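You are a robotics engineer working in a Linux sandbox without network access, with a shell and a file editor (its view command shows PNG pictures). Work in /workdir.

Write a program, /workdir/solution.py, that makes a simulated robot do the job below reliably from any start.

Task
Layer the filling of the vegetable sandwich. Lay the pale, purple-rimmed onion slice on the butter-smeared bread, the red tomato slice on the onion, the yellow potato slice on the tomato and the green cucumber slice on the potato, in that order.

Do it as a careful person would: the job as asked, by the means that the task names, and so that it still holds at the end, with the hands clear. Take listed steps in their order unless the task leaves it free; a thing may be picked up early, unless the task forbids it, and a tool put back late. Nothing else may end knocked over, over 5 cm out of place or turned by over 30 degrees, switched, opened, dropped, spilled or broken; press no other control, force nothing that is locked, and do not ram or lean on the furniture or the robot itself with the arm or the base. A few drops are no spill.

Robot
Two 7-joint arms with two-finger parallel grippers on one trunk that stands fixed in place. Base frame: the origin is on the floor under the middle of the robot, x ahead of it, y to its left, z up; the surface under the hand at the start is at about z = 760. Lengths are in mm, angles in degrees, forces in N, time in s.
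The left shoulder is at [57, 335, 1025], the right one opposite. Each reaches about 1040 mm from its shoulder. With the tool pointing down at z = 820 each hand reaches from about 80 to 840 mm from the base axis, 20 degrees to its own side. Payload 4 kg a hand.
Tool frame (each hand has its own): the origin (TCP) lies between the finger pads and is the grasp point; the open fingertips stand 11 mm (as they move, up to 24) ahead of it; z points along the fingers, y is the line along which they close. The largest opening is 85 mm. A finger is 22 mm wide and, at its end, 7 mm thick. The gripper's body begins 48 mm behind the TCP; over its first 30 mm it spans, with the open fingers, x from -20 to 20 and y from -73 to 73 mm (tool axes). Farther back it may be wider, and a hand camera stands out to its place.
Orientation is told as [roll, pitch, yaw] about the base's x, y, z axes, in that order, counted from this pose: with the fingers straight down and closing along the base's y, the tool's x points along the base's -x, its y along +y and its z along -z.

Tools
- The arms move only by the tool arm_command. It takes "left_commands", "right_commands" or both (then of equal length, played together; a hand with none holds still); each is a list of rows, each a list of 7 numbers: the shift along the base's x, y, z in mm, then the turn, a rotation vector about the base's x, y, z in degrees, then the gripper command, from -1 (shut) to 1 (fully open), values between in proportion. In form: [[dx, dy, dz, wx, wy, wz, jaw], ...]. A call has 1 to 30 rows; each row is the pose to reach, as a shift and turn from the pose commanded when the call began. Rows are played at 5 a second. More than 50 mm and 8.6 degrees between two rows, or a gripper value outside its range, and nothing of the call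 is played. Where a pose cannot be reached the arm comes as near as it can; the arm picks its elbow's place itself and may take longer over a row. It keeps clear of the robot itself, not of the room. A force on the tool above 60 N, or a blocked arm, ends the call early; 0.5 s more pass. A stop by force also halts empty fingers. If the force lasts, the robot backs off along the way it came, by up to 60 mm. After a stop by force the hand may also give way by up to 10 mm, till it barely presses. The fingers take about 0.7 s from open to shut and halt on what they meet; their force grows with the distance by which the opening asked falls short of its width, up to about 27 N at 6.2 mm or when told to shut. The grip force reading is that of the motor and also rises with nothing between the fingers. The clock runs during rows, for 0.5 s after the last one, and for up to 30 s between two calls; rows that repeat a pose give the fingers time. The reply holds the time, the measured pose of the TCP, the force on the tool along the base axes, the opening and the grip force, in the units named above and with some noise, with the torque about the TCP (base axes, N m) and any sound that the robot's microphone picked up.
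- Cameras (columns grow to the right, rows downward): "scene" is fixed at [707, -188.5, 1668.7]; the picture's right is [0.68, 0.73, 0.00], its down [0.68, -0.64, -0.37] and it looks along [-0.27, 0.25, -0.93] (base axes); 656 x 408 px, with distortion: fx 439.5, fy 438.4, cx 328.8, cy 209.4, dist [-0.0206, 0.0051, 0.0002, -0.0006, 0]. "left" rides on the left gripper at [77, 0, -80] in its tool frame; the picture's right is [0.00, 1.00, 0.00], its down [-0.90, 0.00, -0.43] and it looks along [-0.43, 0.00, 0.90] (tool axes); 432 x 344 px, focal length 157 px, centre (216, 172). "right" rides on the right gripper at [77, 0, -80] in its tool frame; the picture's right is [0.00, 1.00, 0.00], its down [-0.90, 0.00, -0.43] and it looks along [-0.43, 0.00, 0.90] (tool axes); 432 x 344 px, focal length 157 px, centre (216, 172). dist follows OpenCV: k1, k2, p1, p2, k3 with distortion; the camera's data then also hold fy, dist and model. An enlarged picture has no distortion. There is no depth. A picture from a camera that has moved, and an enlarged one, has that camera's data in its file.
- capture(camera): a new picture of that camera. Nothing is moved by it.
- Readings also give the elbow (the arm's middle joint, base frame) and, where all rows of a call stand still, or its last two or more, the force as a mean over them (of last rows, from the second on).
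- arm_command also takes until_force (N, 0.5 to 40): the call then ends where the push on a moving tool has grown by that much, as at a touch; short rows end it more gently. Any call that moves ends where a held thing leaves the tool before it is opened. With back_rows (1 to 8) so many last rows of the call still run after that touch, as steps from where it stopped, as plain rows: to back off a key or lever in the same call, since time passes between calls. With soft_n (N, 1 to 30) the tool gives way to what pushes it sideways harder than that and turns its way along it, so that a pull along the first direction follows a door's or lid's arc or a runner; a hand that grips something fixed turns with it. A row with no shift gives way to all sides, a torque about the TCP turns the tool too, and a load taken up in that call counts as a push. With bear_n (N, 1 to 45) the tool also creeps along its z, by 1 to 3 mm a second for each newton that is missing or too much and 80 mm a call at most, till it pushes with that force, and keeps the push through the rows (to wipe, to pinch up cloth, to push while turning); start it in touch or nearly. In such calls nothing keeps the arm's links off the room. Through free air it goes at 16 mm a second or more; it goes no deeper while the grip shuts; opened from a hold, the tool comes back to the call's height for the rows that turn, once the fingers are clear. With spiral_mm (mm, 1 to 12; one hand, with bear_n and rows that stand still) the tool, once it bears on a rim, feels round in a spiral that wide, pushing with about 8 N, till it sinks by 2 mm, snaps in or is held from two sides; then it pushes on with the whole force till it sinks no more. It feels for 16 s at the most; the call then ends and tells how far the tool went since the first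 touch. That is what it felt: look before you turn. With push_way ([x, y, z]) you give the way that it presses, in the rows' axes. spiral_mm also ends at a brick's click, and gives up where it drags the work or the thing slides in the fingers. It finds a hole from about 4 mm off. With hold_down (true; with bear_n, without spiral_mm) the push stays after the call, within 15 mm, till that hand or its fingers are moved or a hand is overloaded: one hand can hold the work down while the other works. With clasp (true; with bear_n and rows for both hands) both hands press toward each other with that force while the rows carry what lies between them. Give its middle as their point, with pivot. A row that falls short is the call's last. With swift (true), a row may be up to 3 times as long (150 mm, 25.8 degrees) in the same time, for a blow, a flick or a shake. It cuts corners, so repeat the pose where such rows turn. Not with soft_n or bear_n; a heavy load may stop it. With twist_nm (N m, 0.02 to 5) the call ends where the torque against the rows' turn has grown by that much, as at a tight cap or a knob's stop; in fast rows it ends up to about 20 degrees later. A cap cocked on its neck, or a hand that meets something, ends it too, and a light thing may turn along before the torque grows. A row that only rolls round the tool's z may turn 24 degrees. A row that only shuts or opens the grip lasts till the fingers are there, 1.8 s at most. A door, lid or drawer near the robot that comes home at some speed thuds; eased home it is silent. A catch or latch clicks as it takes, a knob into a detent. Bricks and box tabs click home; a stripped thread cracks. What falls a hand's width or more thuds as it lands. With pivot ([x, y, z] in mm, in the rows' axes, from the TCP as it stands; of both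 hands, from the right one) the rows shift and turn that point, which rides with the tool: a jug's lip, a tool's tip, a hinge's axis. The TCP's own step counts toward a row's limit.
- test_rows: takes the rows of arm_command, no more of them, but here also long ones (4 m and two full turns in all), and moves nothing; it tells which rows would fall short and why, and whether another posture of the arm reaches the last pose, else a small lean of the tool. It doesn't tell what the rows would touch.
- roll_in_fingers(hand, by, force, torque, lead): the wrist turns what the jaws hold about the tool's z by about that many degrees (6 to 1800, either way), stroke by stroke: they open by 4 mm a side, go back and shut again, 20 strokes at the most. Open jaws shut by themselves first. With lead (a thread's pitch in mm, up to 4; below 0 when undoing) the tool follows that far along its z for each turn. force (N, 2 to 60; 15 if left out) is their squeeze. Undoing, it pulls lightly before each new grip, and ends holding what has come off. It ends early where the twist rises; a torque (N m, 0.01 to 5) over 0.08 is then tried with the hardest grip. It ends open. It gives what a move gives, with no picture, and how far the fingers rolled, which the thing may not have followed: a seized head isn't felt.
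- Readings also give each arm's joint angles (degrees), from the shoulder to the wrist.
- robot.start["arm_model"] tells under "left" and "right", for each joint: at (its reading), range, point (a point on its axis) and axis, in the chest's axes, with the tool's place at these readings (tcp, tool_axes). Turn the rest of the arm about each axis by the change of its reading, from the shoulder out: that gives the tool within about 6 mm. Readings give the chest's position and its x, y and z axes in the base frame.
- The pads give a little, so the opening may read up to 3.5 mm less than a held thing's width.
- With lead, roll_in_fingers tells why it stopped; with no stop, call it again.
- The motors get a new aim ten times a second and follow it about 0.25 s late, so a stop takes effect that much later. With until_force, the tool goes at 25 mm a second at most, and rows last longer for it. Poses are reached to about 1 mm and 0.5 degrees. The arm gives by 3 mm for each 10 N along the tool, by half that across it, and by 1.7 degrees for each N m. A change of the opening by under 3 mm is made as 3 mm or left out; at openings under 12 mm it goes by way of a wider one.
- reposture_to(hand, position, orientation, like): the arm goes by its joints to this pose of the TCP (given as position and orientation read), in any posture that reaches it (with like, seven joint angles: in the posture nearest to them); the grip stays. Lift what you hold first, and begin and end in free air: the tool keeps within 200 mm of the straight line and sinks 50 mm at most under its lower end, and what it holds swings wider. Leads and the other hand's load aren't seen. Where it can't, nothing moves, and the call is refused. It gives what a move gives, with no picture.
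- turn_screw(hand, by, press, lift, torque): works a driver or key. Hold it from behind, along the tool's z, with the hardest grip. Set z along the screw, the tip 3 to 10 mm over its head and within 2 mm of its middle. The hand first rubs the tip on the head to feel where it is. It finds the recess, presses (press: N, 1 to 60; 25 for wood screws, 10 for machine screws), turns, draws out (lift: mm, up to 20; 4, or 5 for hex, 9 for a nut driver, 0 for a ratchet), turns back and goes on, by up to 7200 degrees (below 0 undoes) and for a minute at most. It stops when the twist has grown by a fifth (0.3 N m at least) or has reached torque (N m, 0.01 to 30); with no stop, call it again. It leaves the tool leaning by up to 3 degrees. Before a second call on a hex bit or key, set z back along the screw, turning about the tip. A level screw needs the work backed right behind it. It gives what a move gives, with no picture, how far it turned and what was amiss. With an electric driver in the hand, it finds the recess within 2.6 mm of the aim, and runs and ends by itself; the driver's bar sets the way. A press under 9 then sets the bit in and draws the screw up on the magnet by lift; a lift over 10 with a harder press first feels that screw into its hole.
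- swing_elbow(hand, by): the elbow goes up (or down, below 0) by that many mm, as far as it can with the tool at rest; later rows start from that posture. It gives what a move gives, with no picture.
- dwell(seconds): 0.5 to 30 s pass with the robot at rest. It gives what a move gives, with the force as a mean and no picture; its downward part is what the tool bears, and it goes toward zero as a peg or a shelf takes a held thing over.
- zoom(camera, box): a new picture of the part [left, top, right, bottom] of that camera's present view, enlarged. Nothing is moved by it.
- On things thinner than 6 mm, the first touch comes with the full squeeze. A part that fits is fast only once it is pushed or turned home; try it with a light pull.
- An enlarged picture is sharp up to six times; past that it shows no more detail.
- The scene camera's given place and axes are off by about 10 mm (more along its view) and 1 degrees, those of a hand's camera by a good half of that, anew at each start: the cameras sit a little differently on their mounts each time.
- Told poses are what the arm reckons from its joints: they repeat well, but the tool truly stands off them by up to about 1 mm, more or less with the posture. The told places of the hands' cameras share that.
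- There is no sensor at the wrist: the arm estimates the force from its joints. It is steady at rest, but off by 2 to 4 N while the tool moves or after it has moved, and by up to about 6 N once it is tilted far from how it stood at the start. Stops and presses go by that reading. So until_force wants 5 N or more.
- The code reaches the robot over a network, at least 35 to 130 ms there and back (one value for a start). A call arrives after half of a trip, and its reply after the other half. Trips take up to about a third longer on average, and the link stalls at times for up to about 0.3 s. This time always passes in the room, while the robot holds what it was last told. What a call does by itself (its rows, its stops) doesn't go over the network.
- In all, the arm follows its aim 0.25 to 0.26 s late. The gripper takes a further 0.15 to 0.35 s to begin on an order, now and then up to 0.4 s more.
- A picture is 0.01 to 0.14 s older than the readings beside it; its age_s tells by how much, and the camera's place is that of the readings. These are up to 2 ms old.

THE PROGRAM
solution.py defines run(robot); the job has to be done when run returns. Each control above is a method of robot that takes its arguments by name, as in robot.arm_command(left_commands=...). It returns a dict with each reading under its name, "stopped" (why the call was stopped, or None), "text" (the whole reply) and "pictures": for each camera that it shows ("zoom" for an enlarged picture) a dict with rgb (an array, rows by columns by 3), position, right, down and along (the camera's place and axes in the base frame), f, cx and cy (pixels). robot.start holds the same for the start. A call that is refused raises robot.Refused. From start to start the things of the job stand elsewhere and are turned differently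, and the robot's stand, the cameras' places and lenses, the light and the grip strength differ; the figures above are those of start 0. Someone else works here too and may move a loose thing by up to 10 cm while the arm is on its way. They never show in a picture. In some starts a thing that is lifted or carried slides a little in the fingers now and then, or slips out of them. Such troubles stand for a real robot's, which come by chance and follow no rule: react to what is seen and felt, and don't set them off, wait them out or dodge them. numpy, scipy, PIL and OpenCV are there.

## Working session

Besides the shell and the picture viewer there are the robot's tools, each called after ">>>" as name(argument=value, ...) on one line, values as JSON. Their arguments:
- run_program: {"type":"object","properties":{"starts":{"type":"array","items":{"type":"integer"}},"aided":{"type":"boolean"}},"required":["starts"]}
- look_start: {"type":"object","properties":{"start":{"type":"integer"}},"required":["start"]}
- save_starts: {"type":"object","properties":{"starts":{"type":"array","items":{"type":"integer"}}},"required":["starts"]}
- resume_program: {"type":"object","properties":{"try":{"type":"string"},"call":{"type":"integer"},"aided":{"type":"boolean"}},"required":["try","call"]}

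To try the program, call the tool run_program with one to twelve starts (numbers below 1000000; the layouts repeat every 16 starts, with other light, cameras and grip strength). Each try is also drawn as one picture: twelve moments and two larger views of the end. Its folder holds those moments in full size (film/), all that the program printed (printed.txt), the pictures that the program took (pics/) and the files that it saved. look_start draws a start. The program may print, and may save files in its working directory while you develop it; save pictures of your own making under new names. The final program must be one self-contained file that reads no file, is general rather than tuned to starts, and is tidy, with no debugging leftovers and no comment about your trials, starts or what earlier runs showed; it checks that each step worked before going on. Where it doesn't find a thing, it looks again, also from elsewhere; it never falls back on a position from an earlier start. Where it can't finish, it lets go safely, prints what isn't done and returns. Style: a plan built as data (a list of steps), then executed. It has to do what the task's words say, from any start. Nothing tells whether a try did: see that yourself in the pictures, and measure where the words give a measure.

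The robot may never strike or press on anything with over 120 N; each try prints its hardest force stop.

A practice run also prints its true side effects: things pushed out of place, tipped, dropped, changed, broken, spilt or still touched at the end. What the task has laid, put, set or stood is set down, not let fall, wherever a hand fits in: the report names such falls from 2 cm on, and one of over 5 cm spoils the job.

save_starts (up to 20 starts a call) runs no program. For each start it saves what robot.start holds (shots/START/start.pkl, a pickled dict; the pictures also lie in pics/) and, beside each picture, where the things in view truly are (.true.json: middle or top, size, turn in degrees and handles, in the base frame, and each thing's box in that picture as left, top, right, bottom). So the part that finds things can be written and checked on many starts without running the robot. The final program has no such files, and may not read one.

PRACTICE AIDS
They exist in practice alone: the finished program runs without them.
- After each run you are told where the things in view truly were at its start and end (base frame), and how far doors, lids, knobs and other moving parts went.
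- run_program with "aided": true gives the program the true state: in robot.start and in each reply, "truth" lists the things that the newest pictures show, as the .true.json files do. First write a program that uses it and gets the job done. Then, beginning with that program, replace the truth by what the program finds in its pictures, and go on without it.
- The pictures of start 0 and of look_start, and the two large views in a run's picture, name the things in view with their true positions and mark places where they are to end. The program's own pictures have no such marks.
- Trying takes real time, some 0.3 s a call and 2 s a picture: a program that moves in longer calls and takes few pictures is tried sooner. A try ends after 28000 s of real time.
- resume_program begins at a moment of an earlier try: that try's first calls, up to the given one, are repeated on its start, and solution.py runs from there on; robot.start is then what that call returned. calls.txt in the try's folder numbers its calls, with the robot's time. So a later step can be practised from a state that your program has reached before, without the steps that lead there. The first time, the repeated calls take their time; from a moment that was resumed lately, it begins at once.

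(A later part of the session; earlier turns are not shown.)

>>> run_program(starts=[0,1,2,3,5,6,10,11], aided=true)

```text
start 0: the program ran to its end; ended at 443 s after 339 calls; force stops 0; side effects: cucumber slice broken; tomato slice broken; potato slice broken; picture: runs/012_start0/film.png
truly, at the start (base frame, mm): onion slice middle [714.0, 34.0, 764.0], turned -94.0 degrees; butter-smeared bread slice middle [462.0, -33.0, 786.0]; tomato slice middle [595.0, 128.0, 764.0], turned -18.0 degrees; boiled potato slice middle [424.0, 117.0, 764.0], turned -96.0 degrees; cucumber slice middle [796.0, -19.0, 763.0], turned 112.0 degrees; steel butter spoon middle [453.0, -231.0, 766.0], turned 77.0 degrees; bread slice middle [448.0, -38.0, 773.0]; steel plate of salad slices middle [490.0, 405.0, 769.0], turned -90.0 degrees; speckled side plate middle [446.0, -41.0, 769.0], turned -90.0 degrees; tomato ketchup bottle flip lid middle [825.0, -350.0, 960.0], turned to -0.0 degrees (shut 0.0, open 150.0); tomato ketchup bottle middle [825.0, -350.0, 858.0], turned -98.0 degrees; tiny steel salt bowl middle [802.0, -255.0, 774.0], turned -90.0 degrees; lunch box lid middle [680.0, -523.0, 827.0], turned to -0.0 degrees (shut 0.0, open 105.0); block of soft butter middle [785.0, 261.0, 777.0]; steel butter dish middle [785.0, 260.0, 767.0], turned -90.0 degrees; small steel dip bowl middle [838.0, -150.0, 778.0], turned -90.0 degrees
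truly, at the end (base frame, mm): onion slice middle [714.0, 33.0, 764.0], turned -95.0 degrees; butter-smeared bread slice middle [462.0, -33.0, 786.0]; tomato slice middle [595.0, 128.0, 764.0], turned -18.0 degrees; boiled potato slice middle [424.0, 117.0, 764.0], turned -96.0 degrees; cucumber slice middle [797.0, -19.0, 763.0], turned 112.0 degrees; steel plate of salad slices middle [490.0, 405.0, 769.0], turned -90.0 degrees; steel butter spoon middle [453.0, -231.0, 766.0], turned 77.0 degrees; lunch box lid middle [680.0, -523.0, 827.0], turned to -0.0 degrees (shut 0.0, open 105.0); steel plate of onion and potato middle [490.0, 660.0, 769.0], turned -90.0 degrees; lunch box middle [680.0, -520.0, 782.0], turned -2.0 degrees
truly, parts that move: tomato ketchup bottle flip lid turns from 0 (shut) to 150 (open) degrees: -0 at the start, -0 to -0 on the way, -0 at the end; lunch box lid turns from 0 (shut) to 105 (open) degrees: -0 at the start, -0 to -0 on the way, -0 at the end

start 1: the program ran to its end; ended at 422 s after 316 calls; force stops 0; side effects: tomato slice broken; picture: runs/012_start1/film.png
truly, at the start (base frame, mm): onion slice middle [733.0, -97.0, 764.0], turned -50.0 degrees; butter-smeared bread slice middle [462.0, -83.0, 786.0]; tomato slice middle [671.0, 103.0, 764.0], turned 160.0 degrees; boiled potato slice middle [384.0, 130.0, 764.0], turned 73.0 degrees; cucumber slice middle [473.0, 46.0, 763.0], turned 155.0 degrees; steel butter spoon middle [453.0, -281.0, 766.0], turned 77.0 degrees; steel plate of salad slices middle [490.0, 355.0, 769.0], turned -90.0 degrees; bread slice middle [448.0, -88.0, 773.0]; speckled side plate middle [446.0, -91.0, 769.0], turned -90.0 degrees; block of soft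 butter middle [785.0, 211.0, 777.0]; tiny steel salt bowl middle [802.0, -305.0, 774.0], turned -90.0 degrees; bread slice middle [762.0, 418.0, 786.0]; steel butter dish middle [785.0, 210.0, 767.0], turned -90.0 degrees; tomato ketchup bottle middle [825.0, -400.0, 858.0], turned -98.0 degrees; bread slice middle [759.0, 420.0, 773.0]; small steel dip bowl middle [838.0, -200.0, 778.0], turned -90.0 degrees
truly, at the end (base frame, mm): onion slice middle [733.0, -97.0, 764.0], turned -50.0 degrees; butter-smeared bread slice middle [462.0, -83.0, 786.0]; tomato slice middle [671.0, 102.0, 764.0], turned 160.0 degrees; boiled potato slice middle [384.0, 130.0, 764.0], turned 73.0 degrees; cucumber slice middle [474.0, 46.0, 763.0], turned 155.0 degrees; steel plate of salad slices middle [490.0, 355.0, 769.0], turned -90.0 degrees; steel butter spoon middle [453.0, -281.0, 766.0], turned 77.0 degrees; steel plate of onion and potato middle [490.0, 610.0, 769.0], turned -90.0 degrees; lunch box lid middle [680.0, -573.0, 827.0], turned to -0.0 degrees (shut 0.0, open 105.0); bread slice middle [448.0, -88.0, 773.0]; speckled side plate middle [446.0, -91.0, 769.0], turned -90.0 degrees; lunch box middle [680.0, -570.0, 782.0], turned -2.0 degrees
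truly, parts that move: lunch box lid turns from 0 (shut) to 105 (open) degrees: -0 at the start, -0 to -0 on the way, -0 at the end

start 2: the program ran to its end; ended at 398 s after 301 calls; force stops 0; side effects: potato slice broken; picture: runs/012_start2/film.png
truly, at the start (base frame, mm): onion slice middle [665.0, -105.0, 764.0], turned -64.0 degrees; butter-smeared bread slice middle [462.0, -33.0, 786.0]; tomato slice middle [403.0, 172.0, 764.0], turned -12.0 degrees; boiled potato slice middle [538.0, 187.0, 764.0], turned -71.0 degrees; cucumber slice middle [683.0, -10.0, 763.0], turned -66.0 degrees; steel butter spoon middle [453.0, -231.0, 766.0], turned 77.0 degrees; steel plate of salad slices middle [490.0, 405.0, 769.0], turned -90.0 degrees; bread slice middle [448.0, -38.0, 773.0]; speckled side plate middle [446.0, -41.0, 769.0], turned -90.0 degrees; block of soft butter middle [785.0, 261.0, 777.0]; steel butter dish middle [785.0, 260.0, 767.0], turned -90.0 degrees; bread slice middle [762.0, 468.0, 786.0]; bread slice middle [759.0, 470.0, 773.0]; plate of spare bread middle [760.0, 470.0, 769.0], turned -50.0 degrees; tomato ketchup bottle flip lid middle [825.0, -350.0, 960.0], turned to -0.0 degrees (shut 0.0, open 150.0); tiny steel salt bowl middle [802.0, -255.0, 774.0], turned -90.0 degrees
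truly, at the end (base frame, mm): onion slice middle [665.0, -105.0, 764.0], turned -64.0 degrees; butter-smeared bread slice middle [462.0, -33.0, 786.0]; tomato slice middle [403.0, 172.0, 764.0], turned -12.0 degrees; boiled potato slice middle [538.0, 186.0, 764.0], turned -71.0 degrees; cucumber slice middle [683.0, -10.0, 763.0], turned -66.0 degrees; steel plate of salad slices middle [490.0, 405.0, 769.0], turned -90.0 degrees; steel butter spoon middle [453.0, -231.0, 766.0], turned 77.0 degrees; lunch box lid middle [680.0, -523.0, 827.0], turned to -0.0 degrees (shut 0.0, open 105.0); steel plate of onion and potato middle [490.0, 660.0, 769.0], turned -90.0 degrees; lunch box middle [680.0, -520.0, 782.0], turned -2.0 degrees
truly, parts that move: tomato ketchup bottle flip lid turns from 0 (shut) to 150 (open) degrees: -0 at the start, -0 to -0 on the way, -0 at the end; lunch box lid turns from 0 (shut) to 105 (open) degrees: -0 at the start, -0 to -0 on the way, -0 at the end

start 3: the program ran to its end; ended at 444 s after 340 calls; force stops 0; side effects: tomato slice broken; picture: runs/012_start3/film.png
truly, at the start (base frame, mm): onion slice middle [608.0, -349.0, 764.0], turned -57.0 degrees; butter-smeared bread slice middle [512.0, -33.0, 786.0]; tomato slice middle [722.0, 277.0, 764.0], turned 95.0 degrees; boiled potato slice middle [459.0, 101.0, 764.0], turned -31.0 degrees; cucumber slice middle [817.0, -3.0, 763.0], turned 96.0 degrees; steel butter spoon middle [503.0, -231.0, 766.0], turned 77.0 degrees; steel plate of salad slices middle [540.0, 405.0, 769.0], turned -90.0 degrees; bread slice middle [498.0, -38.0, 773.0]; speckled side plate middle [496.0, -41.0, 769.0], turned -90.0 degrees; tomato ketchup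 bottle flip lid middle [875.0, -350.0, 960.0], turned to -0.0 degrees (shut 0.0, open 150.0); block of soft butter middle [835.0, 261.0, 777.0]; lunch box lid middle [730.0, -523.0, 827.0], turned to -0.0 degrees (shut 0.0, open 105.0); steel butter dish middle [835.0, 260.0, 767.0], turned -90.0 degrees
truly, at the end (base frame, mm): onion slice middle [608.0, -349.0, 764.0], turned -57.0 degrees; butter-smeared bread slice middle [512.0, -33.0, 786.0]; tomato slice middle [723.0, 276.0, 764.0], turned 96.0 degrees; boiled potato slice middle [459.0, 100.0, 764.0], turned -32.0 degrees; cucumber slice middle [817.0, -3.0, 763.0], turned 96.0 degrees; steel plate of salad slices middle [540.0, 405.0, 769.0], turned -90.0 degrees; steel butter spoon middle [503.0, -231.0, 766.0], turned 77.0 degrees; steel plate of onion and potato middle [540.0, 660.0, 769.0], turned -90.0 degrees; lunch box lid middle [730.0, -523.0, 827.0], turned to -0.0 degrees (shut 0.0, open 105.0)
truly, parts that move: tomato ketchup bottle flip lid turns from 0 (shut) to 150 (open) degrees: -0 at the start, -0 to -0 on the way, -0 at the end; lunch box lid turns from 0 (shut) to 105 (open) degrees: -0 at the start, -0 to -0 on the way, -0 at the end; dial turns from 0 (shut) to 355 (open) degrees: 0 at the start, 0 to 0 on the way, 0 at the end

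start 5: the program ran to its end; ended at 434 s after 315 calls; force stops 0; side effects: tomato slice broken; picture: runs/012_start5/film.png
truly, at the start (base frame, mm): onion slice middle [591.0, -216.0, 764.0], turned -60.0 degrees; butter-smeared bread slice middle [462.0, 17.0, 786.0]; tomato slice middle [737.0, 50.0, 764.0], turned 80.0 degrees; boiled potato slice middle [673.0, 338.0, 764.0], turned 73.0 degrees; cucumber slice middle [594.0, -91.0, 763.0], turned 4.0 degrees; steel butter spoon middle [453.0, -181.0, 766.0], turned 77.0 degrees; bread slice middle [448.0, 12.0, 773.0]; speckled side plate middle [446.0, 10.0, 769.0], turned -90.0 degrees; steel plate of salad slices middle [490.0, 455.0, 769.0], turned -90.0 degrees; block of soft butter middle [785.0, 311.0, 777.0]; steel butter dish middle [785.0, 310.0, 767.0], turned -90.0 degrees; steel bowl of green chutney middle [828.0, 150.0, 782.0], turned -90.0 degrees; tomato ketchup bottle flip lid middle [825.0, -300.0, 960.0], turned to -0.0 degrees (shut 0.0, open 150.0)
truly, at the end (base frame, mm): onion slice middle [591.0, -216.0, 764.0], turned -60.0 degrees; butter-smeared bread slice middle [462.0, 17.0, 786.0]; tomato slice middle [738.0, 49.0, 764.0], turned 80.0 degrees; boiled potato slice middle [673.0, 338.0, 764.0], turned 74.0 degrees; cucumber slice middle [594.0, -90.0, 763.0], turned 4.0 degrees; steel plate of salad slices middle [490.0, 455.0, 769.0], turned -90.0 degrees; lunch box lid middle [680.0, -473.0, 827.0], turned to -0.0 degrees (shut 0.0, open 105.0); steel butter spoon middle [453.0, -181.0, 766.0], turned 77.0 degrees; lunch box middle [680.0, -470.0, 782.0], turned -2.0 degrees; sandwich press lid middle [557.0, -745.0, 853.0], turned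 to -0.0 degrees (shut 0.0, open 100.0); steel plate of onion and potato middle [490.0, 710.0, 769.0], turned -90.0 degrees
truly, parts that move: tomato ketchup bottle flip lid turns from 0 (shut) to 150 (open) degrees: -0 at the start, -0 to -0 on the way, -0 at the end; lunch box lid turns from 0 (shut) to 105 (open) degrees: -0 at the start, -0 to -0 on the way, -0 at the end; sandwich press lid turns from 0 (shut) to 100 (open) degrees: -0 at the start, -0 to -0 on the way, -0 at the end; dial turns from 0 (shut) to 355 (open) degrees: 0 at the start, 0 to 0 on the way, 0 at the end

start 6: the program ran to its end; ended at 331 s after 248 calls; force stops 0; side effects: cucumber slice broken; tomato slice broken; picture: runs/012_start6/film.png
truly, at the start (base frame, mm): onion slice middle [581.0, -93.0, 764.0], turned -117.0 degrees; butter-smeared bread slice middle [462.0, -33.0, 786.0]; tomato slice middle [415.0, 200.0, 764.0], turned -158.0 degrees; boiled potato slice middle [415.0, 102.0, 764.0], turned 47.0 degrees; cucumber slice middle [567.0, 114.0, 763.0], turned 109.0 degrees; steel plate of salad slices middle [490.0, 405.0, 769.0], turned -90.0 degrees; block of soft butter middle [785.0, 261.0, 777.0]; steel butter dish middle [785.0, 260.0, 767.0], turned -90.0 degrees; bread slice middle [448.0, -38.0, 773.0]; speckled side plate middle [446.0, -41.0, 769.0], turned -90.0 degrees; steel butter spoon middle [453.0, -231.0, 766.0], turned 77.0 degrees; bread slice middle [762.0, 468.0, 786.0]; bread slice middle [759.0, 470.0, 773.0]; plate of spare bread middle [760.0, 470.0, 769.0], turned -50.0 degrees; steel bowl of green chutney middle [828.0, 100.0, 782.0], turned -90.0 degrees
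truly, at the end (base frame, mm): onion slice middle [580.0, -92.0, 764.0], turned -117.0 degrees; butter-smeared bread slice middle [462.0, -33.0, 786.0]; tomato slice middle [415.0, 198.0, 764.0], turned -157.0 degrees; boiled potato slice middle [415.0, 102.0, 764.0], turned 48.0 degrees; cucumber slice middle [566.0, 112.0, 763.0], turned 110.0 degrees; steel plate of salad slices middle [490.0, 405.0, 769.0], turned -90.0 degrees; steel butter spoon middle [453.0, -231.0, 766.0], turned 77.0 degrees; lunch box lid middle [680.0, -523.0, 827.0], turned to -0.0 degrees (shut 0.0, open 105.0); steel plate of onion and potato middle [490.0, 660.0, 769.0], turned -90.0 degrees; lunch box middle [680.0, -520.0, 782.0], turned -2.0 degrees
truly, parts that move: lunch box lid turns from 0 (shut) to 105 (open) degrees: -0 at the start, -0 to -0 on the way, -0 at the end

start 10: the program ran to its end; ended at 393 s after 293 calls; force stops 0; side effects: cucumber slice broken; picture: runs/012_start10/film.png
truly, at the start (base frame, mm): onion slice middle [671.0, -221.0, 764.0], turned 104.0 degrees; butter-smeared bread slice middle [462.0, -83.0, 786.0]; tomato slice middle [372.0, 65.0, 764.0], turned 80.0 degrees; boiled potato slice middle [463.0, 128.0, 764.0], turned 36.0 degrees; cucumber slice middle [595.0, 17.0, 763.0], turned 108.0 degrees; steel plate of salad slices middle [490.0, 355.0, 769.0], turned -90.0 degrees; bread slice middle [448.0, -88.0, 773.0]; speckled side plate middle [446.0, -90.0, 769.0], turned -90.0 degrees; steel butter spoon middle [453.0, -281.0, 766.0], turned 77.0 degrees; block of soft butter middle [785.0, 211.0, 777.0]; steel butter dish middle [785.0, 210.0, 767.0], turned -90.0 degrees; steel bowl of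 green chutney middle [828.0, 50.0, 782.0], turned -90.0 degrees; bread slice middle [762.0, 418.0, 786.0]; bread slice middle [759.0, 420.0, 773.0]; plate of spare bread middle [760.0, 420.0, 769.0], turned -50.0 degrees
truly, at the end (base frame, mm): onion slice middle [670.0, -220.0, 764.0], turned 104.0 degrees; butter-smeared bread slice middle [462.0, -83.0, 786.0]; tomato slice middle [373.0, 66.0, 764.0], turned 80.0 degrees; boiled potato slice middle [463.0, 129.0, 764.0], turned 36.0 degrees; cucumber slice middle [593.0, 16.0, 763.0], turned 107.0 degrees; steel plate of salad slices middle [490.0, 355.0, 769.0], turned -90.0 degrees; steel butter spoon middle [453.0, -281.0, 766.0], turned 77.0 degrees; steel plate of onion and potato middle [490.0, 610.0, 769.0], turned -90.0 degrees; lunch box lid middle [680.0, -573.0, 827.0], turned to -0.0 degrees (shut 0.0, open 105.0); bread slice middle [448.0, -88.0, 773.0]; speckled side plate middle [446.0, -90.0, 769.0], turned -90.0 degrees; lunch box middle [680.0, -570.0, 782.0], turned -2.0 degrees
truly, parts that move: lunch box lid turns from 0 (shut) to 105 (open) degrees: -0 at the start, -0 to -0 on the way, -0 at the end; dial turns from 0 (shut) to 355 (open) degrees: 0 at the start, 0 to 0 on the way, 0 at the end

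start 11: the program crashed; ended at 383 s after 288 calls; force stops 0; side effects: none; picture: runs/012_start11/film.png
truly, at the start (base frame, mm): onion slice middle [665.0, -295.0, 764.0], turned 111.0 degrees; butter-smeared bread slice middle [462.0, -83.0, 786.0]; tomato slice middle [580.0, 42.0, 764.0], turned -21.0 degrees; boiled potato slice middle [597.0, -58.0, 764.0], turned -27.0 degrees; cucumber slice middle [762.0, -196.0, 763.0], turned 22.0 degrees; steel butter spoon middle [453.0, -281.0, 766.0], turned 77.0 degrees; tomato ketchup bottle flip lid middle [825.0, -400.0, 960.0], turned to -0.0 degrees (shut 0.0, open 150.0); lunch box lid middle [680.0, -573.0, 827.0], turned to -0.0 degrees (shut 0.0, open 105.0); bread slice middle [448.0, -88.0, 773.0]; speckled side plate middle [446.0, -91.0, 769.0], turned -90.0 degrees; tomato ketchup bottle middle [825.0, -400.0, 858.0], turned -98.0 degrees; lunch box middle [680.0, -570.0, 782.0], turned -2.0 degrees; tiny steel salt bowl middle [802.0, -305.0, 774.0], turned -90.0 degrees; steel plate of salad slices middle [490.0, 355.0, 769.0], turned -90.0 degrees; dial middle [840.0, -530.0, 808.0], turned to 0.0 degrees (shut 0.0, open 355.0); small steel dip bowl middle [838.0, -200.0, 778.0], turned -90.0 degrees
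truly, at the end (base frame, mm): onion slice middle [665.0, -295.0, 764.0], turned 111.0 degrees; butter-smeared bread slice middle [462.0, -83.0, 786.0]; tomato slice middle [581.0, 43.0, 764.0], turned -22.0 degrees; boiled potato slice middle [597.0, -58.0, 764.0], turned -27.0 degrees; cucumber slice middle [762.0, -196.0, 763.0], turned 22.0 degrees; small steel dip bowl middle [838.0, -200.0, 778.0], turned -90.0 degrees; tiny steel salt bowl middle [802.0, -305.0, 774.0], turned -90.0 degrees; tomato ketchup bottle middle [825.0, -400.0, 858.0], turned -98.0 degrees; tomato ketchup bottle flip lid middle [825.0, -400.0, 960.0], turned to -0.0 degrees (shut 0.0, open 150.0); steel bowl of green chutney middle [828.0, 50.0, 782.0], turned -90.0 degrees; steel plate of salad slices middle [490.0, 355.0, 769.0], turned -90.0 degrees; steel butter spoon middle [453.0, -281.0, 766.0], turned 77.0 degrees; bread slice middle [448.0, -88.0, 773.0]; dial middle [840.0, -530.0, 808.0], turned to 0.0 degrees (shut 0.0, open 355.0); speckled side plate middle [446.0, -91.0, 769.0], turned -90.0 degrees; kitchen timer middle [840.0, -530.0, 777.0], turned -90.0 degrees
truly, parts that move: tomato ketchup bottle flip lid turns from 0 (shut) to 150 (open) degrees: -0 at the start, -0 to -0 on the way, -0 at the end; lunch box lid turns from 0 (shut) to 105 (open) degrees: -0 at the start, -0 to -0 on the way, -0 at the end; dial turns from 0 (shut) to 355 (open) degrees: 0 at the start, 0 to 0 on the way, 0 at the end
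Traceback (most recent call last):
  File "solution.py", line 81, in run
    go(w+12); a.jaw=w+12; a.move(p+[0,0,40],step=10); a.move([p[0],p[1],1000],hd,max(ln,15)); a.move([380,410 if h=='left' else -410,1050],0,30,85)
                                                                                              ~~~~~~^^^^^^^^^^^^^^^^^^^^^^^^^^^^^^^^^^^^^^^^^^^^^^^
  File "solution.py", line 35, in move
    s.last=s.r.arm_command(**{s.h+'_commands':rows},**kw)
           ~~~~~~~~~~~~~~~^^^^^^^^^^^^^^^^^^^^^^^^^^^^^^^
Refused: row 1 steps farther than a row can; nothing moved
```

```bash
cd /workdir && for d in runs/012_*; do echo -n $d; cat $d/log.txt | cut -c1-330; echo; done
```

```text
runs/012_start0
 onion slice stroke 3.05 lean 2: 45.5>46.0/0.63 45.0>45.7/1.40 44.5>45.4/1.78 44.0>45.4/2.10 43.5>44.3/3.53 
 tomato slice stroke 3.05 lean 0: 50.5>50.4/0.23 49.5>49.7/0.75 49.0>50.0/0.95 48.5>49.3/0.08S 48.0>47.9/0.10 47.5>47.9/0.05 DENT
 boiled potato slice stroke 4.2 lean 0: 40.5>40.3/0.38 40.0>40.3/0.10 39.5>40.0/0.67 39.0>39.6/1.55 38.5>39.2/2.03 38.0>38.2/0.10S 37.5>37.1/0.57 37.0>37.1/0.07 36.5>36.7/1.17 36.0>36.7/1.80 35.5>36.4/2.45 
 cucumber slice stroke 8.0 lean 17: 37.5>37.4/0.70 37.0>38.2/0.47 36.5>36.7/0.03S 36.0>35.6/0.08 35.5>35.6/0.03 DENT

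runs/012_start1
 onion slice stroke 3.05 lean 0: 46.5>46.4/0.25 45.5>45.6/0.95 45.0>45.5/1.32 44.5>45.1/1.78 44.0>45.1/2.13 43.5>45.1/2.07 43.0>44.5/3.43 
 tomato slice stroke 3.05 lean 0: 49.5>49.6/0.83 49.0>49.3/0.68 48.5>48.3/0.07S 48.0>48.3/0.08 47.5>47.2/0.05 DENT
 boiled potato slice stroke 4.2 lean 0: 41.5>41.6/0.47 41.0>41.6/0.03 40.5>40.8/0.60 40.0>40.3/1.57 39.5>40.3/2.12 39.0>40.3/2.07 38.5>40.0/2.80 
 cucumber slice stroke 8.0 lean 0: 36.5>36.5/0.25 36.0>36.8/0.55 35.5>36.5/0.87 35.0>36.0/1.50 34.5>36.0/1.93 34.0>35.5/3.40 

runs/012_start10
 onion slice stroke 4.2 lean 0: 46.5>46.8/0.90 46.0>46.8/0.42 45.5>46.4/1.50 45.0>46.0/2.28 44.5>45.6/2.57 
 tomato slice stroke 8.0 lean 0: 47.5>47.6/0.48 47.0>47.6/0.37 46.5>46.8/0.70 46.0>46.4/1.50 45.5>46.0/2.00 45.0>45.6/3.02 
 boiled potato slice stroke 3.05 lean 0: 46.5>46.8/0.80 46.0>46.8/0.92 45.5>46.4/1.60 45.0>46.0/2.12 44.5>45.6/2.47 44.0>45.6/3.15 
 cucumber slice stroke 3.05 lean 0: 35.5>35.6/0.82 35.0>36.0/0.58 34.5>35.1/0.02 34.0>34.4/0.07 33.5>33.6/0.05 DENT

runs/012_start11
 onion slice stroke 8.0 lean 0: 46.5>46.4/0.45 46.0>46.4/0.10 45.5>45.6/1.25 45.0>45.6/2.02 44.5>45.2/2.78 
 tomato slice stroke 3.05 lean 0: 50.5>50.4/0.28 50.0>50.4/0.17 49.5>49.7/0.78 49.0>49.2/0.92 48.5>47.7/2.98 
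 boiled potato slice stroke 3.05 lean 0: 
 cucumber slice stroke 4.2 lean 0: 

runs/012_start2
 onion slice stroke 8.0 lean 0: 46.5>46.7/0.87 46.0>46.7/0.35 45.5>45.2/4.32 
 tomato slice stroke 3.05 lean 0: 50.5>50.5/0.60 50.0>50.8/0.60 49.5>49.9/0.87 49.0>49.6/1.32 48.5>48.7/1.68 48.0>48.6/2.30 47.5>48.4/2.45 47.0>46.7/4.32 
 boiled potato slice stroke 3.05 lean 0: 39.5>39.7/0.92 39.0>40.0/0.92 38.5>39.1/1.18 38.0>38.9/2.03 37.5>37.7/0.08S 37.0>36.8/0.10 36.5>36.8/0.07 DENT
 cucumber slice stroke 4.2 lean 0: 37.5>37.7/1.02 37.0>37.1/1.88 36.5>37.1/2.60 

runs/012_start3
 onion slice stroke 8.0 lean 0: 45.5>45.6/0.57 45.0>45.6/0.52 44.5>45.1/1.55 44.0>44.8/2.07 43.5>44.8/2.72 
 tomato slice stroke 3.05 lean 0: 48.5>48.3/0.18 48.0>48.3/0.22 47.5>47.7/0.63 47.0>46.1/2.17 46.5>46.1/2.10 46.0>46.4/1.52 45.5>46.1/2.17 45.0>46.0/2.43 44.5>44.8/0.08S 44.0>44.0/0.15 43.5>44.0/0.40 43.0>43.2/0.40 42.5>42.9/1.10 42.0>41.6/2.43 41.5>41.3/2.57S 
 boiled potato slice stroke 3.05 lean 0: 45.0>45.1/0.97 44.5>44.8/1.73 44.0>44.5/2.17 43.5>44.5/2.80 
 cucumber slice stroke 4.2 lean 21: 38.5>38.4/0.60 38.0>38.7/0.23 37.5>38.1/0.92 37.0>37.6/1.62 36.5>37.6/2.53 

runs/012_start5
 onion slice stroke 3.05 lean 0: 46.5>46.5/0.32 46.0>46.5/0.05 45.5>46.0/1.05 45.0>45.5/2.15 44.5>45.2/2.32 44.0>45.2/2.73 
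 tomato slice stroke 3.05 lean 4: 47.5>47.5/0.92 47.0>48.0/0.65 46.5>46.8/0.07S 46.0>46.0/0.05 45.5>46.0/0.05 DENT
 boiled potato slice stroke 4.2 lean 0: 46.0>46.0/0.48 45.5>46.0/0.35 45.0>45.5/1.13 44.5>45.2/1.72 44.0>44.8/2.23 43.5>44.8/2.38 43.0>43.5/1.40S 42.5>43.2/2.15 42.0>43.2/2.62 
 cucumber slice stroke 8.0 lean 0: 35.0>35.2/0.60 34.5>34.8/1.55 34.0>34.8/2.18 33.5>34.5/2.52 

runs/012_start6
 onion slice stroke 4.2 lean 0: 49.5>49.7/0.45 49.0>49.7/0.63 48.5>49.2/1.33 48.0>48.7/1.75 47.5>48.5/2.70 
 tomato slice stroke 8.0 lean 0: 50.5>50.9/0.92 50.0>50.9/0.88 49.5>49.2/0.03S 49.0>49.2/0.07 48.5>48.5/0.08 DENT
 boiled potato slice stroke 3.05 lean 0: 44.5>44.4/0.72 44.0>44.9/0.68 43.5>42.7/3.90 
 cucumber slice stroke 3.05 lean 0: 35.5>35.5/1.17 35.0>36.0/0.67 34.5>34.8/0.03S 34.0>34.1/0.05 33.5>34.1/0.07 DENT
```

```bash
cd /workdir && ls -la . src dev && cat build.sh && wc -l src/* && cat src/a_head.py src/c_arm.py
```

```text
.:
total 52
drwxr-xr-x  9 agent agent 4096 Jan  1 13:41 .
drwxr-xr-x 22 root  root  4096 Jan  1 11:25 ..
drwxr-xr-x  2 agent agent 4096 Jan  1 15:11 __pycache__
-rwxr-xr-x  1 agent agent  180 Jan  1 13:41 build.sh
drwxr-xr-x  2 agent agent 4096 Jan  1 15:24 dev
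drwxr-xr-x  2 agent agent 4096 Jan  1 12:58 pics
drwxr-xr-x 23 agent agent 4096 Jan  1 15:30 runs
drwxr-xr-x 78 agent agent 4096 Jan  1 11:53 shots
-rw-r--r--  1 agent agent 4510 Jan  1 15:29 solution.py
drwxr-xr-x  2 agent agent 4096 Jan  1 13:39 src
drwxr-xr-x  3 agent agent 4096 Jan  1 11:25 start0
-rw-r--r--  1 agent agent  801 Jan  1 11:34 tab.py

dev:
total 92
drwxr-xr-x 2 agent agent 4096 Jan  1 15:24 .
drwxr-xr-x 9 agent agent 4096 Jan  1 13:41 ..
-rw-r--r-- 1 agent agent 2303 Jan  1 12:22 base.py
-rw-r--r-- 1 agent agent 1529 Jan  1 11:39 e1.py
-rw-r--r-- 1 agent agent 4535 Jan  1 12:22 e2.py
-rw-r--r-- 1 agent agent 4832 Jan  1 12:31 e3.py
-rw-r--r-- 1 agent agent  881 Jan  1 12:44 e4.py
-rw-r--r-- 1 agent agent  909 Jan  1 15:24 g0.py
-rw-r--r-- 1 agent agent  722 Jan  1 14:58 lib.py
-rw-r--r-- 1 agent agent 4055 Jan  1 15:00 log.py
-rw-r--r-- 1 agent agent  412 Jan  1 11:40 mont.py
-rw-r--r-- 1 agent agent  553 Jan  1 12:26 show.py
-rw-r--r-- 1 agent agent 1519 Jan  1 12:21 stats.py
-rw-r--r-- 1 agent agent 2231 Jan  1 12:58 stats2.py
-rw-r--r-- 1 agent agent 1123 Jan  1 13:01 t1.py
-rw-r--r-- 1 agent agent 1092 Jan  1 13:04 t2.py
-rw-r--r-- 1 agent agent 1051 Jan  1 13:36 t3.py
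-rw-r--r-- 1 agent agent  993 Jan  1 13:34 t4.py
-rw-r--r-- 1 agent agent  972 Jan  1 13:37 t5.py
-rw-r--r-- 1 agent agent 1055 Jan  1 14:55 t6.py
-rw-r--r-- 1 agent agent  346 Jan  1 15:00 t7.py

src:
total 64
drwxr-xr-x 2 agent agent  4096 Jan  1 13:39 .
drwxr-xr-x 9 agent agent  4096 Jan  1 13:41 ..
-rw-r--r-- 1 agent agent   950 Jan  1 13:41 a_head.py
-rw-r--r-- 1 agent agent 17788 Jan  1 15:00 b_see.py
-rw-r--r-- 1 agent agent  7126 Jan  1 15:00 c_arm.py
-rw-r--r-- 1 agent agent 23294 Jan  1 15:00 d_job.py
#!/bin/bash
cd /workdir
if [ "$1" = final ]; then cat src/*.py > solution.py; else cat src/*.py dev/log.py > solution.py; fi
python3 -m py_compile solution.py && wc -l solution.py
   25 src/a_head.py
  353 src/b_see.py
  153 src/c_arm.py
  481 src/d_job.py
 1012 total
"""Layer the filling of a vegetable sandwich: onion, tomato, potato, cucumber on buttered bread.

Lengths are in mm, angles in degrees, forces in N; places are in the robot's base frame.
"""
from collections import Counter, namedtuple

import cv2
import numpy as np
from scipy import ndimage
from scipy.optimize import least_squares
from scipy.spatial.transform import Rotation

# radius and oval: mean and swing of the outline; tint: log(R/G), log(B/G) of the cut face.
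Kind = namedtuple("Kind", "radius oval thickness tint spread")
SLICES = {
    "onion": Kind(23.5, 1.0, 7.0, (0.09, 0.0), (0.05, 0.05)),
    "tomato": Kind(24.9, 1.0, 8.0, (1.0, -0.4), (0.2, 0.18)),
    "potato": Kind(22.4, 2.3, 8.0, (0.1, -0.26), (0.05, 0.09)),
    "cucumber": Kind(18.6, 0.6, 6.0, (-0.04, -0.26), (0.05, 0.1)),
}
LAYERS = ["bread", "onion", "tomato", "potato", "cucumber"]
TABLE_Z = 760.0
BREAD_HEIGHT, PLATE_HEIGHT = 32.0, 20.0
UP = np.array([0.0, 0.0, 1.0])



# ---------------------------------------------------------------- arms

# heading: where the camera side of the hand points; lean: how far the fingers tilt that way.
Pose = namedtuple("Pose", "position heading lean")
FINGERS_DOWN = np.diag([-1.0, 1.0, -1.0])
FULL_OPENING = 85.0
WRIST_BEHIND_TCP, WRIST_REACH = 309.5, 720.0
CONTACT_FORCE = 0.45


def tool_axes(heading, lean):
    return Rotation.from_euler("yz", [lean, heading - 180], degrees=True).as_matrix() @ FINGERS_DOWN


def level_direction(heading):
    return np.array([np.cos(np.radians(heading)), np.sin(np.radians(heading)), 0.0])


def level_distance(a, b):
    return float(np.linalg.norm((a - b)[:2]))


def shifted(pose, shift):
    return pose._replace(position=pose.position + shift)


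def between(start, goal, step):
    """Poses after start up to goal, at most step mm and 7 degrees apart."""
    turn = np.hypot(goal.heading - start.heading, goal.lean - start.lean)
    count = int(np.ceil(max(np.linalg.norm(goal.position - start.position) / step, turn / 7.0, 1)))
    return [Pose(*(a + (b - a) * k / count for a, b in zip(start, goal))) for k in range(1, count + 1)]


def fingertip(opening):
    """How far the fingertips stand ahead of the TCP: they swing forward as they close."""
    return np.sqrt(57.5 ** 2 - (opening / 2 - 5.7) ** 2) - 33.0


def hand_points(pose, opening):
    """Points on the outside of a held slice, the fingers, knuckles, body, camera and wrist."""
    tip, gap = fingertip(opening), opening / 2
    blocks = [((-22, 22), (10,), tip), ((-11, 0, 11), (gap + 1, gap + 8), tip), ((-11, 11), (gap + 14,), tip - 25),
              ((-18, 18), (gap + 15, gap + 32), tip - 45), ((-38, 0, 38), (0, 40, 65), -55),
              ((55, 80, 105), (0, 28), -62), ((-48, 0, 48), (0, 48), -140)]
    points = [(x, side * y, z) for xs, ys, z in blocks for x in xs for y in ys for side in (-1, 1)]
    return pose.position + np.array(points) @ tool_axes(pose.heading, pose.lean).T


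class Arm:
    """One arm with its gripper and its camera."""

    def __init__(self, robot, side):
        self.robot, self.side, self.reply = robot, side, robot.start
        self.outward = 1 if side == "left" else -1
        self.opening, self.calibrated = FULL_OPENING, False
        model = robot.start["arm_model"][side]
        self.shoulder = np.add(robot.start["chest position"], model["point"][1])
        position, axes = self.measured()
        unwound = self.radial(position) + model["at"][6] * np.sign(model["axis"][6][2])
        heading = np.degrees(np.arctan2(axes[1, 0], axes[0, 0]))
        self.pose = Pose(position, unwound + (heading - unwound + 180) % 360 - 180, 0.0)
        self.lens = robot.start["pictures"][side]
        self.camera = Camera(self.lens)
        self.camera_at = (self.lens["position"] - position) @ axes
        self.camera_axes = axes.T @ np.array([self.lens[k] for k in ("right", "down", "along")]).T

    def reading(self, name):
        return self.reply[f"{self.side}_{name}"]

    def measured(self):
        turn = Rotation.from_euler("xyz", self.reading("orientation"), degrees=True)
        return np.array(self.reading("position"), float), turn.as_matrix() @ FINGERS_DOWN

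    def radial(self, place):
        """The heading from the shoulder to a place: the middle of the wrist's range there."""
        x, y, _ = place - self.shoulder
        return np.degrees(np.arctan2(y, x))

    def reaches(self, pose):
        wrist = pose.position - WRIST_BEHIND_TCP * tool_axes(pose.heading, pose.lean)[:, 2]
        return np.linalg.norm(wrist - self.shoulder) < WRIST_REACH

    def leaned_to_reach(self, pose_at, least=0.0):
        """The pose that pose_at gives for the least lean within reach, or None."""
        return next((p for p in map(pose_at, np.arange(least, 46.0)) if self.reaches(p)), None)

    def command(self, rows, **options):
        jaw = float(np.clip(2 * self.opening / FULL_OPENING - 1, -1, 1))
        rows = [[*map(float, row), jaw] for row in rows]
        self.reply = self.robot.arm_command(**{f"{self.side}_commands": rows}, **options)
        return self.reply["stopped"]

    def follow(self, poses, **options):
        """Pass through poses. Returns why the arm stopped early, or None."""
        for first in range(0, len(poses), 24):
            part = poses[first:first + 24]
            position, axes = self.measured()
            turns = [Rotation.from_matrix(tool_axes(p.heading, p.lean) @ axes.T).as_rotvec(degrees=True) for p in part]
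            stopped = self.command([[*(p.position - position), *t] for p, t in zip(part, turns)], **options)
            if stopped:
                position, axes = self.measured()
                heading = np.degrees(np.arctan2(-axes[0, 1], axes[1, 1])) + 180
                heading = part[0].heading + (heading - part[0].heading + 180) % 360 - 180
                self.pose = Pose(position, heading, np.degrees(np.arcsin(axes[2, 0])))
                return stopped
            self.pose = part[-1]._replace(position=self.measured()[0])
        return None

    def move(self, goal, step=35.0, **options):
        return self.follow(between(self.pose, goal, step) + [goal], **options)

    def set_opening(self, opening):
        self.opening = min(opening, FULL_OPENING)
        return self.command([np.zeros(6)] * 3)

    def grip_force(self):
        forces = []
        for _ in range(4):
            self.reply = self.robot.dwell(seconds=0.5)
            forces.append(self.reading("finger_force"))
        return float(np.mean(forces))

    def pinch(self, width, least_force):
        """Close on something soft a millimetre at a time, till the first touch. False if there is none.

        The jaws make no step under 3 mm, so each millimetre goes by way of a wider opening.
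        """
        for opening in np.arange(width + 2.0, width - 5.0, -0.9):
            if self.opening < opening + 3.3:
                self.set_opening(self.opening + 3.3)
            if self.set_opening(opening):
                self.set_opening(opening + 5.0)
                self.set_opening(opening)
            if self.reading("finger_force") > least_force / 2 and self.grip_force() > least_force:
                return True
        return False

    def capture(self):
        return View(self.robot.capture(camera=self.side)["pictures"][self.side], self.camera)

    def zoom(self, places, half):
        """An enlarged picture of the level squares round some places."""
        position, axes = self.measured()
        right, down, along = (axes @ self.camera_axes).T
        here = dict(self.lens, position=position + axes @ self.camera_at, right=right, down=down, along=along)
        pixels = View(here, self.camera).project(np.array([level_grid(p, half, half) for p in places])).reshape(-1, 2)
        size = np.array(self.lens["rgb"].shape[1::-1])
        low = np.clip(np.floor(pixels.min(0)), 0, size - 40)
        high = np.clip(np.ceil(pixels.max(0)), low + 40, size)
        reply = self.robot.zoom(camera=self.side, box=[int(v) for v in (*low, *high)])
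        return View(reply["pictures"]["zoom"], self.camera)
```

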